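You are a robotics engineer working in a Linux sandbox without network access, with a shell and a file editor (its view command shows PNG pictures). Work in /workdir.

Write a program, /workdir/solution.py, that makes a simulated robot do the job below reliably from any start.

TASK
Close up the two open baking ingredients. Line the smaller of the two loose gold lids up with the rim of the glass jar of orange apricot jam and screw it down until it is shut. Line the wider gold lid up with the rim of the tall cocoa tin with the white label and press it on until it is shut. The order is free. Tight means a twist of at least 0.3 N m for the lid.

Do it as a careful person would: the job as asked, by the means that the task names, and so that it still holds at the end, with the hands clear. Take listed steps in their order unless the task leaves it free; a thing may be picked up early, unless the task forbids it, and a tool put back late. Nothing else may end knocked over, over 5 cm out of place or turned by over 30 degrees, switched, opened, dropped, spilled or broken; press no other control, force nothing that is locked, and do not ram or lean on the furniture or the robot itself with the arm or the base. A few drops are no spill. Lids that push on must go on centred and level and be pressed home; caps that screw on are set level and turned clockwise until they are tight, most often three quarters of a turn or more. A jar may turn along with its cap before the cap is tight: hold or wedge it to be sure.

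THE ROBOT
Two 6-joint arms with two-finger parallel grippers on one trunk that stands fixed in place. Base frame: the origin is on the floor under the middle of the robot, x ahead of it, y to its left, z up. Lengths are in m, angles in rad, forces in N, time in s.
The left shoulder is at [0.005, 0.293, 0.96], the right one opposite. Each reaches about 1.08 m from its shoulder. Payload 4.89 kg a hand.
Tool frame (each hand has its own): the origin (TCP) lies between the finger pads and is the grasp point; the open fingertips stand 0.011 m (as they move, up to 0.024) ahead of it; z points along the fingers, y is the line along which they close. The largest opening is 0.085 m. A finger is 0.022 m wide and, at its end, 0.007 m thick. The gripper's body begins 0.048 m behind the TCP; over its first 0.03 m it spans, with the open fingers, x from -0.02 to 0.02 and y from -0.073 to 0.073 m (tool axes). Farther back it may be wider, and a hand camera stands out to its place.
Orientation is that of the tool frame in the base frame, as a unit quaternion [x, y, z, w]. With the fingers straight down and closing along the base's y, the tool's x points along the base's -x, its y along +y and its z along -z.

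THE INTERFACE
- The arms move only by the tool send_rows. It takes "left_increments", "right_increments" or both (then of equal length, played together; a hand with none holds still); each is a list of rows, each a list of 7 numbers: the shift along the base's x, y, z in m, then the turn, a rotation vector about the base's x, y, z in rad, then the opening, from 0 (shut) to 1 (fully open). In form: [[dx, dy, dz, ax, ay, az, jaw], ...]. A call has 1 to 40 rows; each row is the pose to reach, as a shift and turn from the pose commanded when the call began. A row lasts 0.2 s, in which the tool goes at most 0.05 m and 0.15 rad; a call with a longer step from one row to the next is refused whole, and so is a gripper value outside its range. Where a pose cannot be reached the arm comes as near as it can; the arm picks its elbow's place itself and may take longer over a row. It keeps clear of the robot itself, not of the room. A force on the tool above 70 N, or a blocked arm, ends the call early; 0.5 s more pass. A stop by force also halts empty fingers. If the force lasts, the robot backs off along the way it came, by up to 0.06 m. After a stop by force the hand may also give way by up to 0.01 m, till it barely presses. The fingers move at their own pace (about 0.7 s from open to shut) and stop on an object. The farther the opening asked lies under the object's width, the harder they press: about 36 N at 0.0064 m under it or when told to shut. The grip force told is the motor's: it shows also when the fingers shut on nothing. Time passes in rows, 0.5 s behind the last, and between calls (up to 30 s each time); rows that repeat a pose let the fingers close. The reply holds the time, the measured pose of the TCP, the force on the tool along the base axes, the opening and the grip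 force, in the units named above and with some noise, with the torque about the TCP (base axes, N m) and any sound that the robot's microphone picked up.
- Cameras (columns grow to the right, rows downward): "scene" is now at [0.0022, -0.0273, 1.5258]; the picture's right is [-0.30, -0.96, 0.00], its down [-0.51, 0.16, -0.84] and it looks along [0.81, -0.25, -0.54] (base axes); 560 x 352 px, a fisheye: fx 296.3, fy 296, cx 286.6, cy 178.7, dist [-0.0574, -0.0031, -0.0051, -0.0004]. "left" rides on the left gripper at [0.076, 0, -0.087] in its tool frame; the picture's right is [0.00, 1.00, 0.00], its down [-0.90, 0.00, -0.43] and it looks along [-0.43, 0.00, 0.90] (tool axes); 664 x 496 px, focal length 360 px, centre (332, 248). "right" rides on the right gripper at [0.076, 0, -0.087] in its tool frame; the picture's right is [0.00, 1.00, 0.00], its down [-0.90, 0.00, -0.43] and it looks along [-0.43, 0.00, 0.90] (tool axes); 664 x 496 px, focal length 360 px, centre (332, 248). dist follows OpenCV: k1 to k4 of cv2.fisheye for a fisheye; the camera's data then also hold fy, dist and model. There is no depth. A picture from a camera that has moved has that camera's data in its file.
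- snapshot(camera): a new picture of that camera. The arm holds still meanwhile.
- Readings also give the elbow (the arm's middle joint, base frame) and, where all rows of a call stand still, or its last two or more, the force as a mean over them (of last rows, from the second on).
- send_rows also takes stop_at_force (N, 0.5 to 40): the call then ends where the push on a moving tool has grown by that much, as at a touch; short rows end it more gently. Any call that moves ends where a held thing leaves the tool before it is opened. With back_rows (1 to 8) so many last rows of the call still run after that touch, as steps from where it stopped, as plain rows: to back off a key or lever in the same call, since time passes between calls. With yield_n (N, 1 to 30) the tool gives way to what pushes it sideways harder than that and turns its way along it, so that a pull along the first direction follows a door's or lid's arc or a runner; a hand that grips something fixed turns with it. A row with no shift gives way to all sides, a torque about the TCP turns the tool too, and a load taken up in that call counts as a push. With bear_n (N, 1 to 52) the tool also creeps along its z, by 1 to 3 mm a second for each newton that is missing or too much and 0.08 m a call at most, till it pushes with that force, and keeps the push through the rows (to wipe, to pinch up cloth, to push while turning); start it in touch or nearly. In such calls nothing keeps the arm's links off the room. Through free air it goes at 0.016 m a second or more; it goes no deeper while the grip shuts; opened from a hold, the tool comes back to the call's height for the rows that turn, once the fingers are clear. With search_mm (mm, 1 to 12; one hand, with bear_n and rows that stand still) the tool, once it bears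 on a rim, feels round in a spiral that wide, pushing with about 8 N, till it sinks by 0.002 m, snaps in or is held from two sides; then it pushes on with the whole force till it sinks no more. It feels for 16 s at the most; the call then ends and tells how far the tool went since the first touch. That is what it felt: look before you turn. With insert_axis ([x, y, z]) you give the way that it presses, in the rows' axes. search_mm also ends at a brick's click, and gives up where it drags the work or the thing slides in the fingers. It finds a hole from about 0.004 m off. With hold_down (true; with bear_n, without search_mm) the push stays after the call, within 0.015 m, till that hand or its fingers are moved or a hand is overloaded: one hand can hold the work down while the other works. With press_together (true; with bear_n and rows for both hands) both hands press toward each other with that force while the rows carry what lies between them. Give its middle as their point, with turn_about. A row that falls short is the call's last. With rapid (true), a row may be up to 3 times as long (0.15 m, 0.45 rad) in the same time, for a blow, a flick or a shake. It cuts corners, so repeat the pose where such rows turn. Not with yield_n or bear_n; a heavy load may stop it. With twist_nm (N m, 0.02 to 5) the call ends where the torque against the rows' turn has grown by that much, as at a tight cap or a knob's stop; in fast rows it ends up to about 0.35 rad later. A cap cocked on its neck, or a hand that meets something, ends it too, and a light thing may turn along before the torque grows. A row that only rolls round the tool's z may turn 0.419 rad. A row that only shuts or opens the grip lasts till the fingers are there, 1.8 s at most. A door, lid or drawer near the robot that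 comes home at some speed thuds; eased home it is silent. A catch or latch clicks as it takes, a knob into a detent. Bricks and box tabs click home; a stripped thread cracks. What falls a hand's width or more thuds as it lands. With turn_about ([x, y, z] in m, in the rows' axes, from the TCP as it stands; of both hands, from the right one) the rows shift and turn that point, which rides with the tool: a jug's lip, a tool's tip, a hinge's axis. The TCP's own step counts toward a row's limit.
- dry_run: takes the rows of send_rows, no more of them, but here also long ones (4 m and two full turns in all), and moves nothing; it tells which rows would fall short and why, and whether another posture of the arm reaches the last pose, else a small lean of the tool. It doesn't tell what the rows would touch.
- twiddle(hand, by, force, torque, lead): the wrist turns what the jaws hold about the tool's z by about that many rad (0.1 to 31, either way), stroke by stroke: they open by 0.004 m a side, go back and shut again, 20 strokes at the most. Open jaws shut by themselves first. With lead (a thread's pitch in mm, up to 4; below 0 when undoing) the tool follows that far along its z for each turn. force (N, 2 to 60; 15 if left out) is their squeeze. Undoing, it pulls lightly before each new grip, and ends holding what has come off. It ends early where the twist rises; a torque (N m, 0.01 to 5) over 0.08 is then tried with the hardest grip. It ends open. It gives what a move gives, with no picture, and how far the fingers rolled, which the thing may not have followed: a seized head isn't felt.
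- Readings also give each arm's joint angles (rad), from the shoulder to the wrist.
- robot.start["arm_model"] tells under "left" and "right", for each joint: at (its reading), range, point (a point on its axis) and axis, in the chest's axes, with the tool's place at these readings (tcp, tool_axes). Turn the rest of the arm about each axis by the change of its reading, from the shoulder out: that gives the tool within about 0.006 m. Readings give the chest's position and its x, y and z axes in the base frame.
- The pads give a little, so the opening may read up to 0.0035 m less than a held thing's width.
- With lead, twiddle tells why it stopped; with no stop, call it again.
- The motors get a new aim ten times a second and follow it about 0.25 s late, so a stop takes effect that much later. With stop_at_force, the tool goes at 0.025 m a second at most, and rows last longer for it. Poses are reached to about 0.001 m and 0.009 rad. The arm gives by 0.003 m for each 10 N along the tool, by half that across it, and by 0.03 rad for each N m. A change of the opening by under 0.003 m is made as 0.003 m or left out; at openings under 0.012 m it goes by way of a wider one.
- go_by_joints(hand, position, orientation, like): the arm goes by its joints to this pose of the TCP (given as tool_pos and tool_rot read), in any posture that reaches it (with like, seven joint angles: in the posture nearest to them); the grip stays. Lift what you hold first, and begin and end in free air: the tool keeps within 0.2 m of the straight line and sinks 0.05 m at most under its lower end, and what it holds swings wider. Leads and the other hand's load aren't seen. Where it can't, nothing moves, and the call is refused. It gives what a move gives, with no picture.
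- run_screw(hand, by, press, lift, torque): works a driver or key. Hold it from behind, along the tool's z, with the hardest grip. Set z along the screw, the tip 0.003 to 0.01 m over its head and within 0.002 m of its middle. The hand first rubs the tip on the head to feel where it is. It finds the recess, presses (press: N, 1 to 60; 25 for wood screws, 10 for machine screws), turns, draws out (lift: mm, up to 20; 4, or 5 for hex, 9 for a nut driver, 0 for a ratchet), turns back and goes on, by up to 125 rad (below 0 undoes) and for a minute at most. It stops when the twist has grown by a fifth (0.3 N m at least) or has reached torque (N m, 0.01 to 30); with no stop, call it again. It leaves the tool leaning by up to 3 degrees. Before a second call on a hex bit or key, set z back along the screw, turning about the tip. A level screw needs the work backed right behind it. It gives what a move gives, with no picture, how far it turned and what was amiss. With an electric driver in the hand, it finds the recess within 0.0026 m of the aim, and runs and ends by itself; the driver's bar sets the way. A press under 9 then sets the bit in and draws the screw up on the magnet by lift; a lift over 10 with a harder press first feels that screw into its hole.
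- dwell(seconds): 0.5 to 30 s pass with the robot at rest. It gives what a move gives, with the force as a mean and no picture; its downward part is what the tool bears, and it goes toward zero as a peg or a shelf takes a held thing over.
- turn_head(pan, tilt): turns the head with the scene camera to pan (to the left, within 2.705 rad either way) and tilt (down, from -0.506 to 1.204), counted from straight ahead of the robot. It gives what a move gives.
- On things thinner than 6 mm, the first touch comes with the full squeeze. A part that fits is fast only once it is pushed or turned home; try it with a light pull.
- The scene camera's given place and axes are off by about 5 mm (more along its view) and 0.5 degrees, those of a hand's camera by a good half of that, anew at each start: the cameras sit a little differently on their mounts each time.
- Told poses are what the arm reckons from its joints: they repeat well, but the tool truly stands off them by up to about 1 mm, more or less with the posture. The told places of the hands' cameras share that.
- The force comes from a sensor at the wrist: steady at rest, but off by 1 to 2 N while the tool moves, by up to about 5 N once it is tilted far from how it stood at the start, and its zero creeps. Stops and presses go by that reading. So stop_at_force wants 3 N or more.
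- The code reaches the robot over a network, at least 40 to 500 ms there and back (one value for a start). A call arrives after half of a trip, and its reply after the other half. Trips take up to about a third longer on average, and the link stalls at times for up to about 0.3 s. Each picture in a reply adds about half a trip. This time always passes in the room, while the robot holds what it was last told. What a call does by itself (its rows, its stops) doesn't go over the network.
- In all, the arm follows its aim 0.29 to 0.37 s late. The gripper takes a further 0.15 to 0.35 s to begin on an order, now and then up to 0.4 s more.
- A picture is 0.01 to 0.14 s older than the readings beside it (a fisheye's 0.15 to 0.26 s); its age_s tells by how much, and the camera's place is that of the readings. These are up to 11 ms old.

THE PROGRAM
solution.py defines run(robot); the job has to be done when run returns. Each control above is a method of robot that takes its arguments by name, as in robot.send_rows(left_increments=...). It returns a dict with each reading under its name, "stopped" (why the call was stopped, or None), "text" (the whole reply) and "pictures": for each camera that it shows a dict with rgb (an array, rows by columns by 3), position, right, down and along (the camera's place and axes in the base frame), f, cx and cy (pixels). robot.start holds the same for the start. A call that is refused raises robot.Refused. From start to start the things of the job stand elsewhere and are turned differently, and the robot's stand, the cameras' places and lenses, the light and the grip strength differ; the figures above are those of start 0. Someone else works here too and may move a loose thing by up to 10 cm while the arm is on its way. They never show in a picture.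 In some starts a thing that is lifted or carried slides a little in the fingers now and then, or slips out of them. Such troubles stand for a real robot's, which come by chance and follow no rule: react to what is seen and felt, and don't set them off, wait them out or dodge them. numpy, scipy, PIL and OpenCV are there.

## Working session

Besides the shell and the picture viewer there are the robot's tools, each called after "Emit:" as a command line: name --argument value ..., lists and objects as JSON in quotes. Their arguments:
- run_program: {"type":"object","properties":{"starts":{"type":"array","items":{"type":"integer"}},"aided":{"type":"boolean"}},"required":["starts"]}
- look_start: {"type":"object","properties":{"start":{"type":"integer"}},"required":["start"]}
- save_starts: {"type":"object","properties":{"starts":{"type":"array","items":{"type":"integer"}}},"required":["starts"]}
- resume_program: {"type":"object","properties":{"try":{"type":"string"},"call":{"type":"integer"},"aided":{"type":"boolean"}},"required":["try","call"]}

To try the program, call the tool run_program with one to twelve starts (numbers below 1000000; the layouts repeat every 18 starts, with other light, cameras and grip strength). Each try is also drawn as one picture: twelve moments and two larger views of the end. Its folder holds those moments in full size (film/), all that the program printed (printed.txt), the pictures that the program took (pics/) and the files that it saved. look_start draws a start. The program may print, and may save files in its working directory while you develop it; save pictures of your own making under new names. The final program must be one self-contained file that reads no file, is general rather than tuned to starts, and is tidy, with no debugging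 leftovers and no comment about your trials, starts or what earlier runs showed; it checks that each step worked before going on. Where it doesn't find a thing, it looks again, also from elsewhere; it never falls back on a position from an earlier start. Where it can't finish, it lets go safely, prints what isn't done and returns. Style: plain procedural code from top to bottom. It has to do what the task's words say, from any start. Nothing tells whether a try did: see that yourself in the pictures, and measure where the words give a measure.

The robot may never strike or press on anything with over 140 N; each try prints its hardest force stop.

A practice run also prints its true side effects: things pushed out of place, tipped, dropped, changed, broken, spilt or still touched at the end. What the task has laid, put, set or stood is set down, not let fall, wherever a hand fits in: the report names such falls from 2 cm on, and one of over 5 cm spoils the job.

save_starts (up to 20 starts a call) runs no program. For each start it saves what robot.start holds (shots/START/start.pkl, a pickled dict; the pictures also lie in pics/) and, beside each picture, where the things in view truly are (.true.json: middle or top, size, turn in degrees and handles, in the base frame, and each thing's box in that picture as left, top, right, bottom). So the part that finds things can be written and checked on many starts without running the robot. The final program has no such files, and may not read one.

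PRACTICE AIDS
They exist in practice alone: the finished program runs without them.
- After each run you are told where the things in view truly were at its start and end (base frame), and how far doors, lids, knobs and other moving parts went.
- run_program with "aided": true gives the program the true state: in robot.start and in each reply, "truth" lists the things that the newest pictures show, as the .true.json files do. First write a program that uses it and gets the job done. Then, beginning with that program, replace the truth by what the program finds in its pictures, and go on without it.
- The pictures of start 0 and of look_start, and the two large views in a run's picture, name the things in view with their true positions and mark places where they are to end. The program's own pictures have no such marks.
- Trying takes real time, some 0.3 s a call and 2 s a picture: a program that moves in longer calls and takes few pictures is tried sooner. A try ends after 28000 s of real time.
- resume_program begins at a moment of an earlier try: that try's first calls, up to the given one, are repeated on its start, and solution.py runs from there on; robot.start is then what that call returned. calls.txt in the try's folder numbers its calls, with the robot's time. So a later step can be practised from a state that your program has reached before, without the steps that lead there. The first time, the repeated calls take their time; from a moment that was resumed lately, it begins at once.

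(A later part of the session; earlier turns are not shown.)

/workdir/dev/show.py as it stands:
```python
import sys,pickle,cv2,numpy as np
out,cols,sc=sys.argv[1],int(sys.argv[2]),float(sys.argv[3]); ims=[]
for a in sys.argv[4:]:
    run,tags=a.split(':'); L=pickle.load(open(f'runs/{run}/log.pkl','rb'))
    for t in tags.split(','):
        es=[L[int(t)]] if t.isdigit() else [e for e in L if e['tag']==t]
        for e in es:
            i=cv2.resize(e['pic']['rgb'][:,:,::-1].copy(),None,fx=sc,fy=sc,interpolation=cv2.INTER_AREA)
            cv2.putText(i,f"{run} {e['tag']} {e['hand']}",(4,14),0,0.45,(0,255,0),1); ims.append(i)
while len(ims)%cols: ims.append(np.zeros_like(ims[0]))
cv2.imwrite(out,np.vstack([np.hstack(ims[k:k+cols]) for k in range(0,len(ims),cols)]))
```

```bash
cd /workdir; cat > dev/lg.sh <<'E'
#!/bin/bash
# lg.sh run from to
grep -v -E "survey|<park" /workdir/runs/$1/log.txt | sed -e 's/, /,/g' -e 's/ M\[[^,]*,[^,]*,/ M[/' -e 's/stop_at_force/sf/' -e 's/go<//' -e 's/np.float64//g' | sed -n "$2,$3p" | cut -c1-${4:-190}
E
chmod +x dev/lg.sh; dev/lg.sh 015_start0 1 105
```

```text
. find wide 0.018 [0.678 0.13 ] 0.84
. find small 0.014 [ 0.667 -0.039] 0.9
. find tin 0.126 [0.78  0.019] 0.73
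. find jar 0.068 [ 0.77  -0.366] 0.57
. plan ('left',0.0,(-1.7406295769463298),(-2.144468576008659))
#28 t64.4 travel<look_down_on<locate_lid<pick_u l  p[0.6664,0.0618,1.0797] F[0.0,0.1,0.2] M[0.01] w0.0852/0.0 
#29 pic12 look_down_on<locate_lid<pick_up<put_on<close_tin
. lid wide [ 2.1 -0.5] [0.55 0.75 0.57]
#30 t66.2 travel<pick_up<put_on<close_tin l  p[0.6795,0.1302,1.0804] F[0.0,-0.3,0.1] M[0.0] w0.0852/0.0 
#31 t72.9 settle_at<aim_at_lid<pick_up<put_on<c l sf=6 p[0.6795,0.1303,0.9375] F[0.0,0.4,0.8] M[0.03] w0.0852/0.0 
#32 t74.1 settle_at<aim_at_lid<pick_up<put_on<c l sf=6 p[0.6794,0.1295,0.9367] F[-0.5,-0.5,1.0] M[0.02] w0.0852/0.0 
#33 t75.3 settle_at<aim_at_lid<pick_up<put_on<c l sf=6 p[0.6797,0.1303,0.9367] F[-0.2,0.1,0.2] M[0.01] w0.0852/0.0 
#34 pic13 aim_at_lid<pick_up<put_on<close_tin
. lid wide [0.1 0.2] [0.61 0.5  0.5 ]
#35 t76.7 settle_at<aim_at_lid<pick_up<put_on<c l  p[0.6795,0.1303,0.9348] F[-0.3,-0.1,0.1] M[0.02] w0.0852/0.1 
#36 t81.9 feel_down<pick_up<put_on<close_tin l sf=4 p[0.6799,0.1304,0.9137] F[-0.1,0.2,0.8] M[0.02] w0.0852/0.0 
#37 t83.7 set_jaw<pick_up<put_on<close_tin l  p[0.6799,0.1304,0.914] F[0.1,0.0,1.2] M[-0.01] w0.0844/35.6 
#38 t86.5 rise<pick_up<put_on<close_tin l  p[0.6797,0.1304,1.0801] F[-0.6,0.2,-0.4] M[-0.01] w0.0844/35.2 
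#39 t88.8 travel<look_down_on<put_on<close_tin l  p[0.7257,-0.0253,1.1349] F[0.4,-0.4,-0.3] M[0.0] w0.0844/35.0 
#40 pic14 look_down_on<put_on<close_tin
. mouth tin [0.3 0.4] 0.58
. lid wide [-0.8  0.1 -3.7  5. ] [0.59 0.39 0.61]
#41 t91.4 travel<lower_lid<put_on<close_tin l  p[0.7808,0.0204,1.0795] F[0.1,-0.5,-0.2] M[0.01] w0.0844/35.6 
#42 t93.4 settle_at<lower_lid<put_on<close_tin l sf=6 p[0.7798,0.0205,1.0535] F[0.1,0.0,0.3] M[0.0] w0.0844/35.3 
#43 t94.5 settle_at<lower_lid<put_on<close_tin l sf=6 p[0.7798,0.0204,1.0535] F[0.0,-0.3,0.5] M[0.0] w0.0844/35.2 
#44 t95.7 settle_at<lower_lid<put_on<close_tin l sf=6 p[0.7808,0.0201,1.0535] F[0.0,-0.4,-0.1] M[-0.02] w0.0844/35.8 
#45 pic15 lower_lid<put_on<close_tin
. lid wide [ -0.7  -0.2  -3.2 -10. ] [0.59 0.4  0.5 ]
#46 t97.6 settle_at<lower_lid<put_on<close_tin l sf=6 p[0.7799,0.0205,1.0536] F[0.0,0.3,-0.1] M[0.01] w0.0844/35.1 
#47 t98.8 settle_at<lower_lid<put_on<close_tin l sf=6 p[0.7807,0.0203,1.0533] F[-0.2,-0.1,0.0] M[0.02] w0.0844/35.6 
#48 t100.0 settle_at<lower_lid<put_on<close_tin l sf=6 p[0.7807,0.0202,1.0543] F[-0.2,-0.5,0.4] M[0.01] w0.0844/35.2 
#49 t103.9 feel_down<lower_lid<put_on<close_tin l sf=4 p[0.7801,0.0205,1.0266] F[-0.6,-0.8,0.7] M[0.0] w0.0844/36.1 ['stopped in row 16 (left hand): the force on the tool changed by as much 
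. down -1.2
#50 t105.3 set_jaw<let_put_on<close_tin l  p[0.7801,0.0205,1.0265] F[-0.4,-0.3,0.3] M[0.01] w0.0852/0.1 
#51 t108.5 let_go<put_on<close_tin l  p[0.7803,0.0204,1.0559] F[0.2,-0.2,-0.1] M[-0.01] w0.0852/0.1 
#52 t109.9 rise<let_go<put_on<close_tin l  p[0.7804,0.0203,1.0803] F[-0.6,-0.1,0.2] M[0.0] w0.0852/0.1 
#53 t111.7 travel<look_down_on<locate_lid<close_ l  p[0.7261,-0.0246,1.1394] F[-0.3,-0.3,0.3] M[-0.01] w0.0852/0.1 
#54 pic16 look_down_on<locate_lid<close_tin
. lid wide [-0.1  0.6] [0.57 0.71 0.58]
#55 t114.3 travel<touch_top<close_tin l  p[0.7799,0.0205,1.0804] F[-0.3,-0.5,0.5] M[0.01] w0.0/28.9 
#56 t116.0 settle_at<touch_top<close_tin l sf=6 p[0.7794,0.0207,1.0627] F[-0.2,-0.3,0.2] M[0.03] w0.0/28.4 
#57 t117.2 settle_at<touch_top<close_tin l sf=6 p[0.7802,0.0203,1.0632] F[0.3,-0.2,0.3] M[-0.01] w0.0/28.7 
#58 t118.3 settle_at<touch_top<close_tin l sf=6 p[0.7792,0.0208,1.0629] F[0.2,0.1,0.2] M[-0.01] w0.0/28.5 
#59 t120.5 feel_down<touch_top<close_tin l sf=4 p[0.7795,0.0207,1.0544] F[-0.5,0.0,0.8] M[0.01] w0.0/26.3 ['stopped in row 7 (left hand): the force on the tool changed by as much as was aske
#60 t123.5 bear_down<close_tin l bear_n=40 p[0.7792,0.0205,1.0524] F[0.2,0.7,40.5] M[0.02] w0.0/25.5 ['heard: snap']
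#61 t124.6 ease_off<bear_down<close_tin l  p[0.7794,0.0201,1.053] F[1.7,-1.1,5.0] M[0.02] w0.0/26.0 
. pressed 1.0544 1.0284
#62 t126.0 rise<close_tin l  p[0.7796,0.0203,1.0765] F[0.0,-0.3,-0.2] M[0.0] w0.0/28.7 
#63 t128.2 set_jaw<close_tin l  p[0.7797,0.0204,1.0774] F[0.0,-0.1,0.4] M[0.01] w0.0852/0.1 
the cocoa tin is shut
. find wide 0.018 [ 0.796 -0.372] 0.37
. find wide 0.13 [0.775 0.021] 0.56
. find wide 0.137 [0.774 0.024] 0.43
. find wide 0.144 [0.77  0.013] 0.36
. find small 0.014 [ 0.667 -0.039] 0.9
. find jar 0.068 [ 0.77  -0.366] 0.57
. plan ('right',0.0,(2.8724381898737814),(2.58667329032501))
#89 t185.1 travel<look_down_on<locate_lid<pick_u r  p[0.6291,-0.0736,1.1247] F[0.8,1.3,-0.2] M[0.01] w0.0852/0.1 
#90 t188.9 travel<look_down_on<locate_lid<pick_u r  p[0.5986,-0.0232,1.0795] F[0.6,0.1,-0.1] M[0.0] w0.0852/0.1 
#91 pic29 look_down_on<locate_lid<pick_up<put_on<close_jar
. lid small [ 2.8 -1.6] [0.52 0.71 0.49]
#92 t190.8 travel<pick_up<put_on<close_jar r  p[0.6701,-0.0409,1.08] F[1.4,0.5,-0.4] M[0.0] w0.0772/0.0 
#93 t197.6 settle_at<aim_at_lid<pick_up<put_on<c r sf=6 p[0.6703,-0.0408,0.9335] F[1.0,0.4,0.6] M[0.0] w0.0772/0.1 
#94 t198.8 settle_at<aim_at_lid<pick_up<put_on<c r sf=6 p[0.6693,-0.0403,0.9325] F[0.9,0.4,0.1] M[0.01] w0.0772/0.0 
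#95 t200.0 settle_at<aim_at_lid<pick_up<put_on<c r sf=6 p[0.6704,-0.0407,0.9335] F[1.3,-0.2,-0.7] M[0.0] w0.0772/0.0 
#96 pic30 aim_at_lid<pick_up<put_on<close_jar
. lid small [0.8 0.5] [0.54 0.48 0.62]
#97 t201.5 settle_at<aim_at_lid<pick_up<put_on<c r  p[0.6706,-0.0397,0.9306] F[0.0,0.2,-0.1] M[0.0] w0.0772/0.1 
#98 t202.6 settle_at<aim_at_lid<pick_up<put_on<c r  p[0.6702,-0.0408,0.9313] F[1.0,0.3,-0.8] M[0.0] w0.0772/0.1 
#99 t203.8 settle_at<aim_at_lid<pick_up<put_on<c r  p[0.6706,-0.0399,0.9306] F[0.9,0.0,-0.1] M[0.01] w0.0772/0.3 
#100 t207.2 feel_down<pick_up<put_on<close_jar r sf=4 p[0.6707,-0.0397,0.9199] F[0.9,0.5,-0.2] M[0.0] w0.0772/0.0 
#101 t209.6 set_jaw<pick_up<put_on<close_jar r  p[0.6707,-0.0397,0.92] F[0.9,0.7,-0.5] M[0.0] w0.0605/35.2 
#102 t212.3 rise<pick_up<put_on<close_jar r  p[0.6701,-0.0398,1.0794] F[0.6,0.7,0.0] M[-0.01] w0.0605/35.3 
#103 t215.1 travel<look_down_on<put_on<close_jar r  p[0.711,-0.3295,1.1119] F[0.7,0.5,-0.2] M[-0.01] w0.0605/35.3 
#104 pic31 look_down_on<put_on<close_jar
. mouth jar [ 4.9 -4.3] 0.09
. lid small [  -2.    -0.5   14.3 -285. ] [0.47 0.34 0.51]
#105 t217.4 travel<lower_lid<put_on<close_jar r  p[0.7739,-0.3693,1.0798] F[0.8,1.3,-1.2] M[-0.07] w0.0605/36.0 
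#106 t219.7 settle_at<lower_lid<put_on<close_jar r sf=6 p[0.7736,-0.3693,1.0461] F[0.9,1.2,-1.5] M[-0.05] w0.0605/35.7 
#107 t220.9 settle_at<lower_lid<put_on<close_jar r sf=6 p[0.773,-0.3702,1.0463] F[0.6,0.6,-1.7] M[-0.02] w0.0605/35.9 
#108 t222.1 settle_at<lower_lid<put_on<close_jar r sf=6 p[0.7735,-0.3692,1.0463] F[0.6,0.8,-1.0] M[-0.04] w0.0605/35.7 
#109 pic32 lower_lid<put_on<close_jar
. lid small [   1.5    0.4    9.9 -140. ] [0.41 0.23 0.46]
#110 t224.3 settle_at<lower_lid<put_on<close_jar r sf=6 p[0.7733,-0.3683,1.0421] F[1.1,1.7,-0.5] M[-0.04] w0.0605/35.7 
#111 t225.5 settle_at<lower_lid<put_on<close_jar r sf=6 p[0.7732,-0.3684,1.0407] F[0.9,0.9,0.0] M[-0.02] w0.0605/35.3 
#112 t226.7 settle_at<lower_lid<put_on<close_jar r sf=6 p[0.7731,-0.3693,1.042] F[0.3,1.1,-0.8] M[-0.02] w0.0605/35.7 
#113 pic33 lower_lid<put_on<close_jar
. lid small [-1.40e+00  2.00e-01  1.35e+01 -2.55e+02] [0.48 0.36 0.48]
#114 t228.7 settle_at<lower_lid<put_on<close_jar r sf=6 p[0.7739,-0.3686,1.0455] F[1.4,1.4,-1.2] M[-0.08] w0.0605/35.0 
#115 t229.9 settle_at<lower_lid<put_on<close_jar r sf=6 p[0.7739,-0.3686,1.0453] F[1.2,1.0,-1.0] M[-0.06] w0.0605/35.7 
#116 t231.1 settle_at<lower_lid<put_on<close_jar r sf=6 p[0.7735,-0.3695,1.0455] F[1.1,1.4,-1.3] M[-0.05] w0.0605/35.9 
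#117 pic34 lower_lid<put_on<close_jar
. lid small [   0.8    0.    11.  -165. ] [0.35 0.17 0.44]
#118 t232.9 settle_at<lower_lid<put_on<close_jar r sf=6 p[0.7729,-0.3686,1.0432] F[1.1,0.9,-1.2] M[-0.03] w0.0605/36.1 
#119 t234.1 settle_at<lower_lid<put_on<close_jar r sf=6 p[0.7738,-0.369,1.0422] F[-0.6,0.7,-0.2] M[0.0] w0.0605/35.7 
#120 t235.3 settle_at<lower_lid<put_on<close_jar r sf=6 p[0.7728,-0.3685,1.043] F[0.0,1.1,-1.2] M[-0.02] w0.0605/35.8 
#121 t238.2 feel_down<lower_lid<put_on<close_jar r sf=4 p[0.7728,-0.3683,1.0272] F[-0.3,1.1,0.5] M[-0.02] w0.0605/35.5 ['stopped in row 11 (right hand): the force on the tool changed by as m
. down 6.5
#122 t256.2 bear_down<put_on<close_jar r bear_n=10,search_mm=4 p[0.7718,-0.364,1.015] F[-3.5,-0.3,7.4] M[-0.01] w0.0605/35.3 ['the right tool went since the first touch: [-0.0009,0.0047,-0.0
#123 t257.4 ease_off<bear_down<put_on<close_jar r  p[0.7725,-0.3634,1.0151] F[-1.4,-1.7,-0.4] M[0.0] w0.0605/35.3 
. searched -5.7
#124 t259.1 set_jaw<let_put_on<close_jar r  p[0.7726,-0.3629,1.0149] F[0.8,0.7,-1.1] M[-0.02] w0.0772/0.1 
#125 t262.4 let_go<put_on<close_jar r  p[0.7723,-0.363,1.0453] F[0.7,0.9,-1.5] M[-0.04] w0.0772/0.0 
#126 t263.7 rise<let_go<put_on<close_jar r  p[0.7725,-0.3628,1.079] F[1.6,1.0,-1.6] M[-0.04] w0.0772/0.1 
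#127 t268.7 travel<look_down_on<locate_lid<close_ r  p[0.8415,-0.3474,1.1188] F[0.9,-0.3,-0.5] M[0.0] w0.0772/0.1 
```

```bash
cd /workdir; python dev/show.py m.png 3 0.9 015_start0:31,32,35 015_start10:12,13,14; dev/lg.sh 015_start0 106 118; echo; dev/lg.sh 015_start10 1 42 150 | grep -v settle_at; grep -B4 "falls short" runs/015_start1/log.txt | head -5 | cut -c1-420
```

```text
#128 pic35 look_down_on<locate_lid<close_jar
. lid small [-1.1  8.4] [0.51 0.62 0.5 ]
#129 t270.8 travel<close_jar r  p[0.7744,-0.3623,1.0796] F[0.0,0.2,-1.4] M[0.01] w0.0744/0.0 
#130 t274.5 travel<hold_jar<close_jar l  p[0.4202,0.4003,1.2001] F[-0.4,-0.8,-1.6] M[0.05] w0.0852/0.1 
#131 t280.2 travel<hold_jar<close_jar l  p[0.7026,-0.3211,1.1497] F[0.1,-0.6,-1.1] M[0.03] w0.0852/0.0 
#132 t288.9 settle_at<hold_jar<close_jar l sf=6 p[0.7033,-0.3209,0.9564] F[-0.5,-0.8,-0.8] M[0.11] w0.0852/0.1 
#133 t290.1 settle_at<hold_jar<close_jar l sf=6 p[0.7042,-0.3211,0.9565] F[-0.3,-0.9,-0.5] M[0.09] w0.0852/0.1 
#134 t291.3 settle_at<hold_jar<close_jar l sf=6 p[0.7034,-0.3208,0.9556] F[0.0,-1.1,-1.1] M[0.11] w0.0852/0.1 
#135 t296.1 settle_at<hold_jar<close_jar l sf=5 p[0.7681,-0.3588,0.9557] F[-0.2,-0.6,-0.7] M[0.03] w0.0852/0.0 
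#136 t297.2 settle_at<hold_jar<close_jar l sf=5 p[0.7682,-0.3588,0.9556] F[-0.2,-0.9,-1.1] M[0.06] w0.0852/0.1 
#137 t298.4 settle_at<hold_jar<close_jar l sf=5 p[0.768,-0.3587,0.9566] F[-0.7,-0.8,-1.0] M[0.08] w0.0852/0.0 
#138 t300.4 set_jaw<hold_jar<close_jar l  p[0.7681,-0.3578,0.957] F[-0.1,-1.4,-1.6] M[0.09] w0.0712/35.5 
#139 t303.4 settle_at<aim_at_lid<close_jar r sf=6 p[0.7743,-0.3619,1.029] F[0.1,-0.2,-0.2] M[0.03] w0.0744/0.2 

. find wide 0.018 [0.727 0.13 ] 0.75
. find small 0.014 [ 0.718 -0.039] 0.86
. find tin 0.126 [ 0.836 -0.157] 0.6
. find jar 0.068 [ 0.649 -0.26 ] 0.64
. plan ('right',-0.18,(-1.9655689098640168),(-2.1382232112021753))
#27 t60.8 travel<look_down_on<locate_lid<pick_u r  p[0.6971,0.0677,1.0803] F[0.0,-0.4,0.0] M[-0.01] w0.0853/0.2 
#28 pic12 look_down_on<locate_lid<pick_up<put_on<close_tin
. lid wide [ 2.7 -0.3] [0.5  0.73 0.56]
#29 t62.8 travel<pick_up<put_on<close_tin r  p[0.7292,0.1302,1.0795] F[0.4,-0.2,0.0] M[0.01] w0.0853/0.0 
#33 pic13 aim_at_lid<pick_up<put_on<close_tin
. lid wide [0.4 0.2] [0.6  0.5  0.34]
#37 t80.2 feel_down<pick_up<put_on<close_tin r sf=4 p[0.7299,0.1297,0.9227] F[0.4,0.2,-0.3] M[0.01] w0.0856/0.3 ['stopped in row 17 (right hand): the 
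#38 t81.8 pick_up<put_on<close_tin r  p[0.7302,0.1298,0.9371] F[0.3,0.2,-0.9] M[-0.01] w0.0856/0.3 
#42 pic14 aim_at_lid<pick_up<put_on<close_tin
. lid wide [-8.8 -4.9] [0.19 0.18 0.21]
setback: the wide lid is no longer where it was
#43 t88.8 rise<get_clear r  p[0.7298,0.1303,1.0798] F[0.7,-0.5,-0.4] M[0.01] w0.0856/0.1 
. find wide 0.018 [ 0.648 -0.261] 0.46
. find wide 0.13 [ 0.64  -0.254] 0.2
. find wide 0.137 [ 0.654 -0.278] 0.18
. find wide 0.144 [ 0.652 -0.278] 0.17
. find small 0.014 [ 0.718 -0.039] 0.86
. find tin 0.126 [ 0.836 -0.157] 0.59
. find jar 0.068 [ 0.648 -0.26 ] 0.61
. find wide 0.018 [ 0.648 -0.26 ] 0.46
. find wide 0.13 [ 0.64  -0.254] 0.2
. find wide 0.137 [ 0.654 -0.278] 0.18
. find wide 0.144 [ 0.658 -0.285] 0.17
. find small 0.014 [ 0.716 -0.04 ] 0.9
. find tin 0.126 [ 0.836 -0.157] 0.86
. find jar 0.068 [ 0.648 -0.262] 0.63
setback: cannot find the wide lid
. find wide 0.018 [ 0.648 -0.261] 0.45
#141 t261.8 go<travel<hold_jar<close_jar l  p[0.4802, -0.0265, 1.1698] F[0.4, 1.6, 1.3] M[-0.3, 0.22, -0.14] w0.0852/0.0 ["left hand out of reach, approached as far as the arm can: row 13 (row 13: the arm would meet the robot's body; short by 0.01 m and 0.0 rad)"]
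#142 t262.6 go<settle_at<hold_jar<close_jar l stop_at_force=6 p[0.4803, -0.0262, 1.1699] F[0.3, 1.3, 1.3] M[-0.28, 0.22, -0.11] w0.0852/0.1 ["left hand out of reach, approached as far as the arm can: row 1 (row 1: the arm would meet the robot's body; short by 0.032 m and 0.0 rad)"]
#143 t263.5 go<settle_at<hold_jar<close_jar l stop_at_force=6 p[0.4804, -0.0262, 1.1699] F[0.6, 1.2, 1.2] M[-0.27, 0.22, -0.09] w0.0852/0.0 ["left hand out of reach, approached as far as the arm can: row 1 (row 1: the arm would meet the robot's body; short by 0.032 m and 0.0 rad)"]
#144 t264.4 go<settle_at<hold_jar<close_jar l stop_at_force=6 p[0.4804, -0.0262, 1.1699] F[0.4, 1.6, 1.3] M[-0.3, 0.23, -0.14] w0.0852/0.1 ["left hand out of reach, approached as far as the arm can: row 1 (row 1: the arm would meet the robot's body; short by 0.032 m and 0.0 rad)"]
setback: the left hand falls short of its aim
```

View /workdir/m.png

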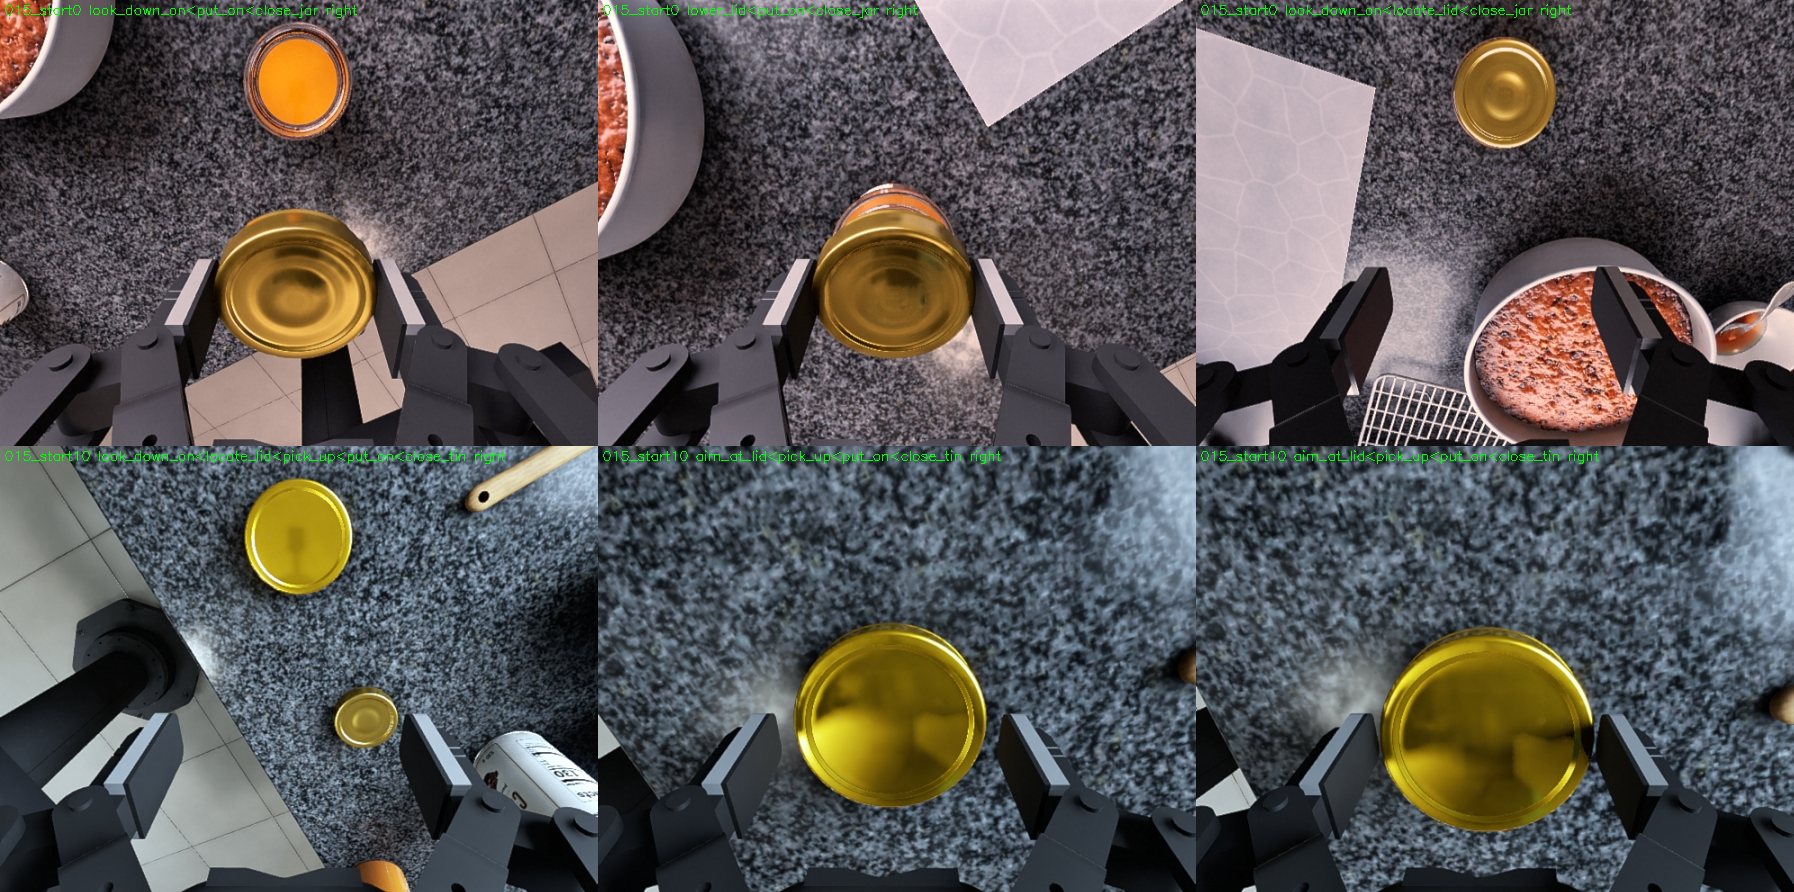

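```bash
cd /workdir; wc -l src/*.py; cat src/a_head.py src/b_move.py
```

```text
   38 src/a_head.py
  161 src/b_move.py
   90 src/c_cam.py
   91 src/d_find.py
   94 src/e_fit.py
  157 src/f_carry.py
  163 src/g_close.py
  794 total
"""Press the wide lid onto the cocoa tin, then screw the small lid onto the jam jar."""
import itertools
from types import SimpleNamespace

import cv2
import numpy as np
from scipy.optimize import least_squares
from scipy.spatial.transform import Rotation

UP = np.array([0.0, 0.0, 1.0])
COUNTER = 0.9       # height of the worktop
TRAVEL = 1.08       # TCP height at which a hand and its lid clear all that stands on the worktop
RADIUS = {"tin": 0.042, "jar": 0.036, "wide": 0.043, "small": 0.031}
HEIGHT = {"tin": 0.126, "jar": 0.103, "wide": 0.018, "small": 0.014}
SEAT = {"wide": 0.005, "small": 0.007}          # a lid's top above the rim when it is loosely on
SHUT = {"wide": 0.003, "small": 0.004}          # and when it is shut
SEAT_SLACK = {"wide": 0.005, "small": 0.004}
VESSEL = {"wide": "tin", "small": "jar"}
TITLE = {"tin": "the cocoa tin", "jar": "the jam jar", "wide": "the wide lid", "small": "the small lid"}

SIDE = {"left": 1, "right": -1}
OTHER = {"left": "right", "right": "left"}
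SHOULDER = {hand: np.array([0.06, 0.42 * side, 0.96]) for hand, side in SIDE.items()}
PARK = {hand: np.array([0.42, 0.40 * side, 1.2]) for hand, side in SIDE.items()}
SPARE_REACH = 0.012
WRIST_RANGE = 2.7
CAMERA = np.array([0.076, 0.0, -0.087])
HULL = np.array(
    [(x, y, z) for x in (-0.011, 0.011) for y in (-0.052, 0.052) for z in (0.012, -0.012)]
    + [(x, y, z) for x in (-0.02, 0, 0.02) for y in (-0.075, -0.04, 0.04, 0.075) for z in (-0.025, -0.05, -0.08)]
    + [(0.042 * np.cos(a), 0.042 * np.sin(a), z) for a in np.arange(12) * np.pi / 6 for z in (-0.07, -0.12, -0.17)]
    + [(x, y, z) for x in (-0.058, 0.06, 0.08, 0.108) for y in (-0.02, 0, 0.02) for z in (-0.07, -0.11)])


class Setback(Exception):
    """A step did not work out; the things have to be looked at anew."""


# ---------------------------------------------------------------- arm geometry

def heading(angle):
    return np.array([np.cos(angle), np.sin(angle), 0.0])


def at_height(point, z):
    return np.array([point[0], point[1], z])


def attitude(yaw, tilt=0.0):
    """Fingers down with the camera behind them as seen along yaw, then swung forward by tilt."""
    return Rotation.from_euler("ZY", [yaw, np.pi - tilt])


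def arm_posture(hand, pos, rot):
    """Spare reach, heading of the arm's plane, and points along the wrist and forearm."""
    fingers = rot.apply(UP)
    wrist = pos - 0.242 * fingers - SHOULDER[hand]
    plane = np.arctan2(wrist[1], wrist[0]) + SIDE[hand] * np.arcsin(0.134 / max(np.hypot(*wrist[:2]), 0.14))
    ahead, across = heading(plane), heading(plane + np.pi / 2)
    link = np.cross(fingers, across)
    link /= np.linalg.norm(link)
    bend = wrist - 0.1 * link
    span = np.hypot(bend @ ahead, bend[2])
    rise = np.arctan2(bend[2], bend @ ahead) + np.arccos(min(1.0, (0.425**2 + span**2 - 0.392**2) / (0.85 * span)))
    corners = [wrist + 0.08 * fingers, wrist + 0.02 * link, bend - 0.02 * link,
               bend + SIDE[hand] * 0.145 * across, 0.425 * (np.cos(rise) * ahead + np.sin(rise) * UP)]
    points = np.concatenate([np.linspace(a, b, 10) for a, b in zip(corners, corners[1:])])
    return 0.817 - span, plane, points + SHOULDER[hand]


def bearing(hand, pos):
    """The yaw that leaves the wrist in the middle of its range with the fingers down at pos."""
    return arm_posture(hand, pos, attitude(0.0))[1]


def reachable(hand, pos, yaw, tilt):
    spare, plane, _ = arm_posture(hand, pos, attitude(yaw, tilt))
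    return spare >= SPARE_REACH and abs(yaw - plane) <= WRIST_RANGE


def clearance(job, hand, pos, rot, ignore):
    """Smallest gap from the hand and forearm to the known things, leaving out those named in ignore."""
    arm = arm_posture(hand, pos, rot)[2]
    points = np.concatenate([pos + rot.apply(HULL), arm])
    girth = np.r_[np.zeros(len(HULL)), np.full(len(arm), 0.05)]
    gap = 1.0
    for name, place in job.places.items():
        if name not in ignore:
            beside = np.hypot(*(points - place)[:, :2].T) - RADIUS[name]
            above = points[:, 2] - (COUNTER + HEIGHT[name] + 0.008)
            gap = min(gap, (np.maximum(beside, above) - girth).min())
    return gap


# ---------------------------------------------------------------- moving

def reading(job, hand, name):
    return np.array(job.reply[f"{hand}_{name}"])


def tool_pose(job, hand):
    return reading(job, hand, "tool_pos"), Rotation.from_quat(reading(job, hand, "tool_rot"))


def tool_angles(job, hand):
    """Present yaw and tilt, with the yaw counted within the wrist's range."""
    pos, rot = tool_pose(job, hand)
    _, closing, fingers = rot.as_matrix().T
    plane = arm_posture(hand, pos, rot)[1]
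    yaw = plane + (np.arctan2(-closing[0], closing[1]) - plane + np.pi) % (2 * np.pi) - np.pi
    return yaw, np.arctan2(fingers @ heading(yaw), -fingers[2])


def follow(job, hand, poses, **options):
    """Send the hand through poses and let it settle; gives why it was stopped, or None."""
    pos, rot = tool_pose(job, hand)
    poses = poses + poses[-1:]
    while poses:
        count = next((k for k, (_, r) in enumerate(poses[:40]) if (r * rot.inv()).magnitude() > 2.9), 40)
        rows = [[*(p - pos).tolist(), *(r * rot.inv()).as_rotvec().tolist(), job.jaw[hand]] for p, r in poses[:count]]
        job.reply = job.robot.send_rows(**{f"{hand}_increments": rows}, **options)
        if job.reply["stopped"]:
            if job.held[hand] and "left the tool" in job.reply["stopped"]:
                raise Setback(f"{TITLE[job.held[hand]]} slipped out of the fingers")
            return job.reply["stopped"]
        (pos, rot), poses = poses[:count][-1], poses[count:]
    return None


def go(job, hand, pos, yaw=None, tilt=None, step=0.035, swing=0.12, **options):
    """Move the TCP straight to pos, drawing in on the way where the reach would run out."""
    start = np.r_[tool_pose(job, hand)[0], tool_angles(job, hand)]
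    end = np.r_[pos, start[3] if yaw is None else yaw, start[4] if tilt is None else tilt]
    count = int(max(np.linalg.norm((end - start)[:3]) / step, np.abs(end - start)[3:].sum() / swing)) + 1
    poses = []
    for point in np.linspace(start, end, count + 1)[1:]:
        rot = attitude(*point[3:])
        spare, plane, _ = arm_posture(hand, point[:3], rot)
        poses.append((point[:3] - 1.2 * max(0.0, SPARE_REACH / 2 - spare) * heading(plane), rot))
    return follow(job, hand, poses, **options)


def settle_at(job, hand, pos, yaw=None, tilt=None, **options):
    """Move through free air and make sure of arriving."""
    for _ in range(3):
        stopped = go(job, hand, pos, yaw, tilt, **options)
        if stopped:
            raise Setback(f"the {hand} hand was stopped: {stopped}")
        if np.linalg.norm(tool_pose(job, hand)[0] - pos) < 0.0003:
            return
    if np.linalg.norm(tool_pose(job, hand)[0] - pos) > 0.002:
        raise Setback(f"the {hand} hand falls short of its aim")


def rise(job, hand):
    pos = tool_pose(job, hand)[0]
    if pos[2] < TRAVEL - 0.005:
        go(job, hand, at_height(pos, TRAVEL), step=0.02)


def travel(job, hand, pos, yaw, tilt):
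    """Go to a pose at or above travel height, rising first."""
    rise(job, hand)
    stopped = go(job, hand, pos, yaw, tilt)
    if stopped:
        raise Setback(f"the {hand} hand was stopped: {stopped}")


def park(job, hand):
    if np.linalg.norm(tool_pose(job, hand)[0] - PARK[hand]) > 0.02:
        travel(job, hand, PARK[hand], 0.0, 0.0)


def set_jaw(job, hand, opening):
    """Open or shut the fingers; gives the width that they come to."""
    job.jaw[hand] = opening
    follow(job, hand, [tool_pose(job, hand)] * 2)
    return float(reading(job, hand, "grip_width"))


def feel_down(job, hand, z, step=0.002):
    """Sink toward height z; tells whether something was touched on the way."""
    return bool(go(job, hand, at_height(tool_pose(job, hand)[0], z), step=step, stop_at_force=4))


def bear_down(job, hand, force, rows=6, **options):
    """Push straight down with force for a while and ease off; gives the TCP's height under load."""
    follow(job, hand, [tool_pose(job, hand)] * rows, bear_n=force, insert_axis=[0, 0, -1], **options)
    height = tool_pose(job, hand)[0][2]
    ease_off(job, hand)
    return height


def ease_off(job, hand):
    """Take back the push that the arm's give has stored."""
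    load = max(0.0, reading(job, hand, "wrist_force")[2])
    go(job, hand, tool_pose(job, hand)[0] + 0.0005 * load * UP)
```

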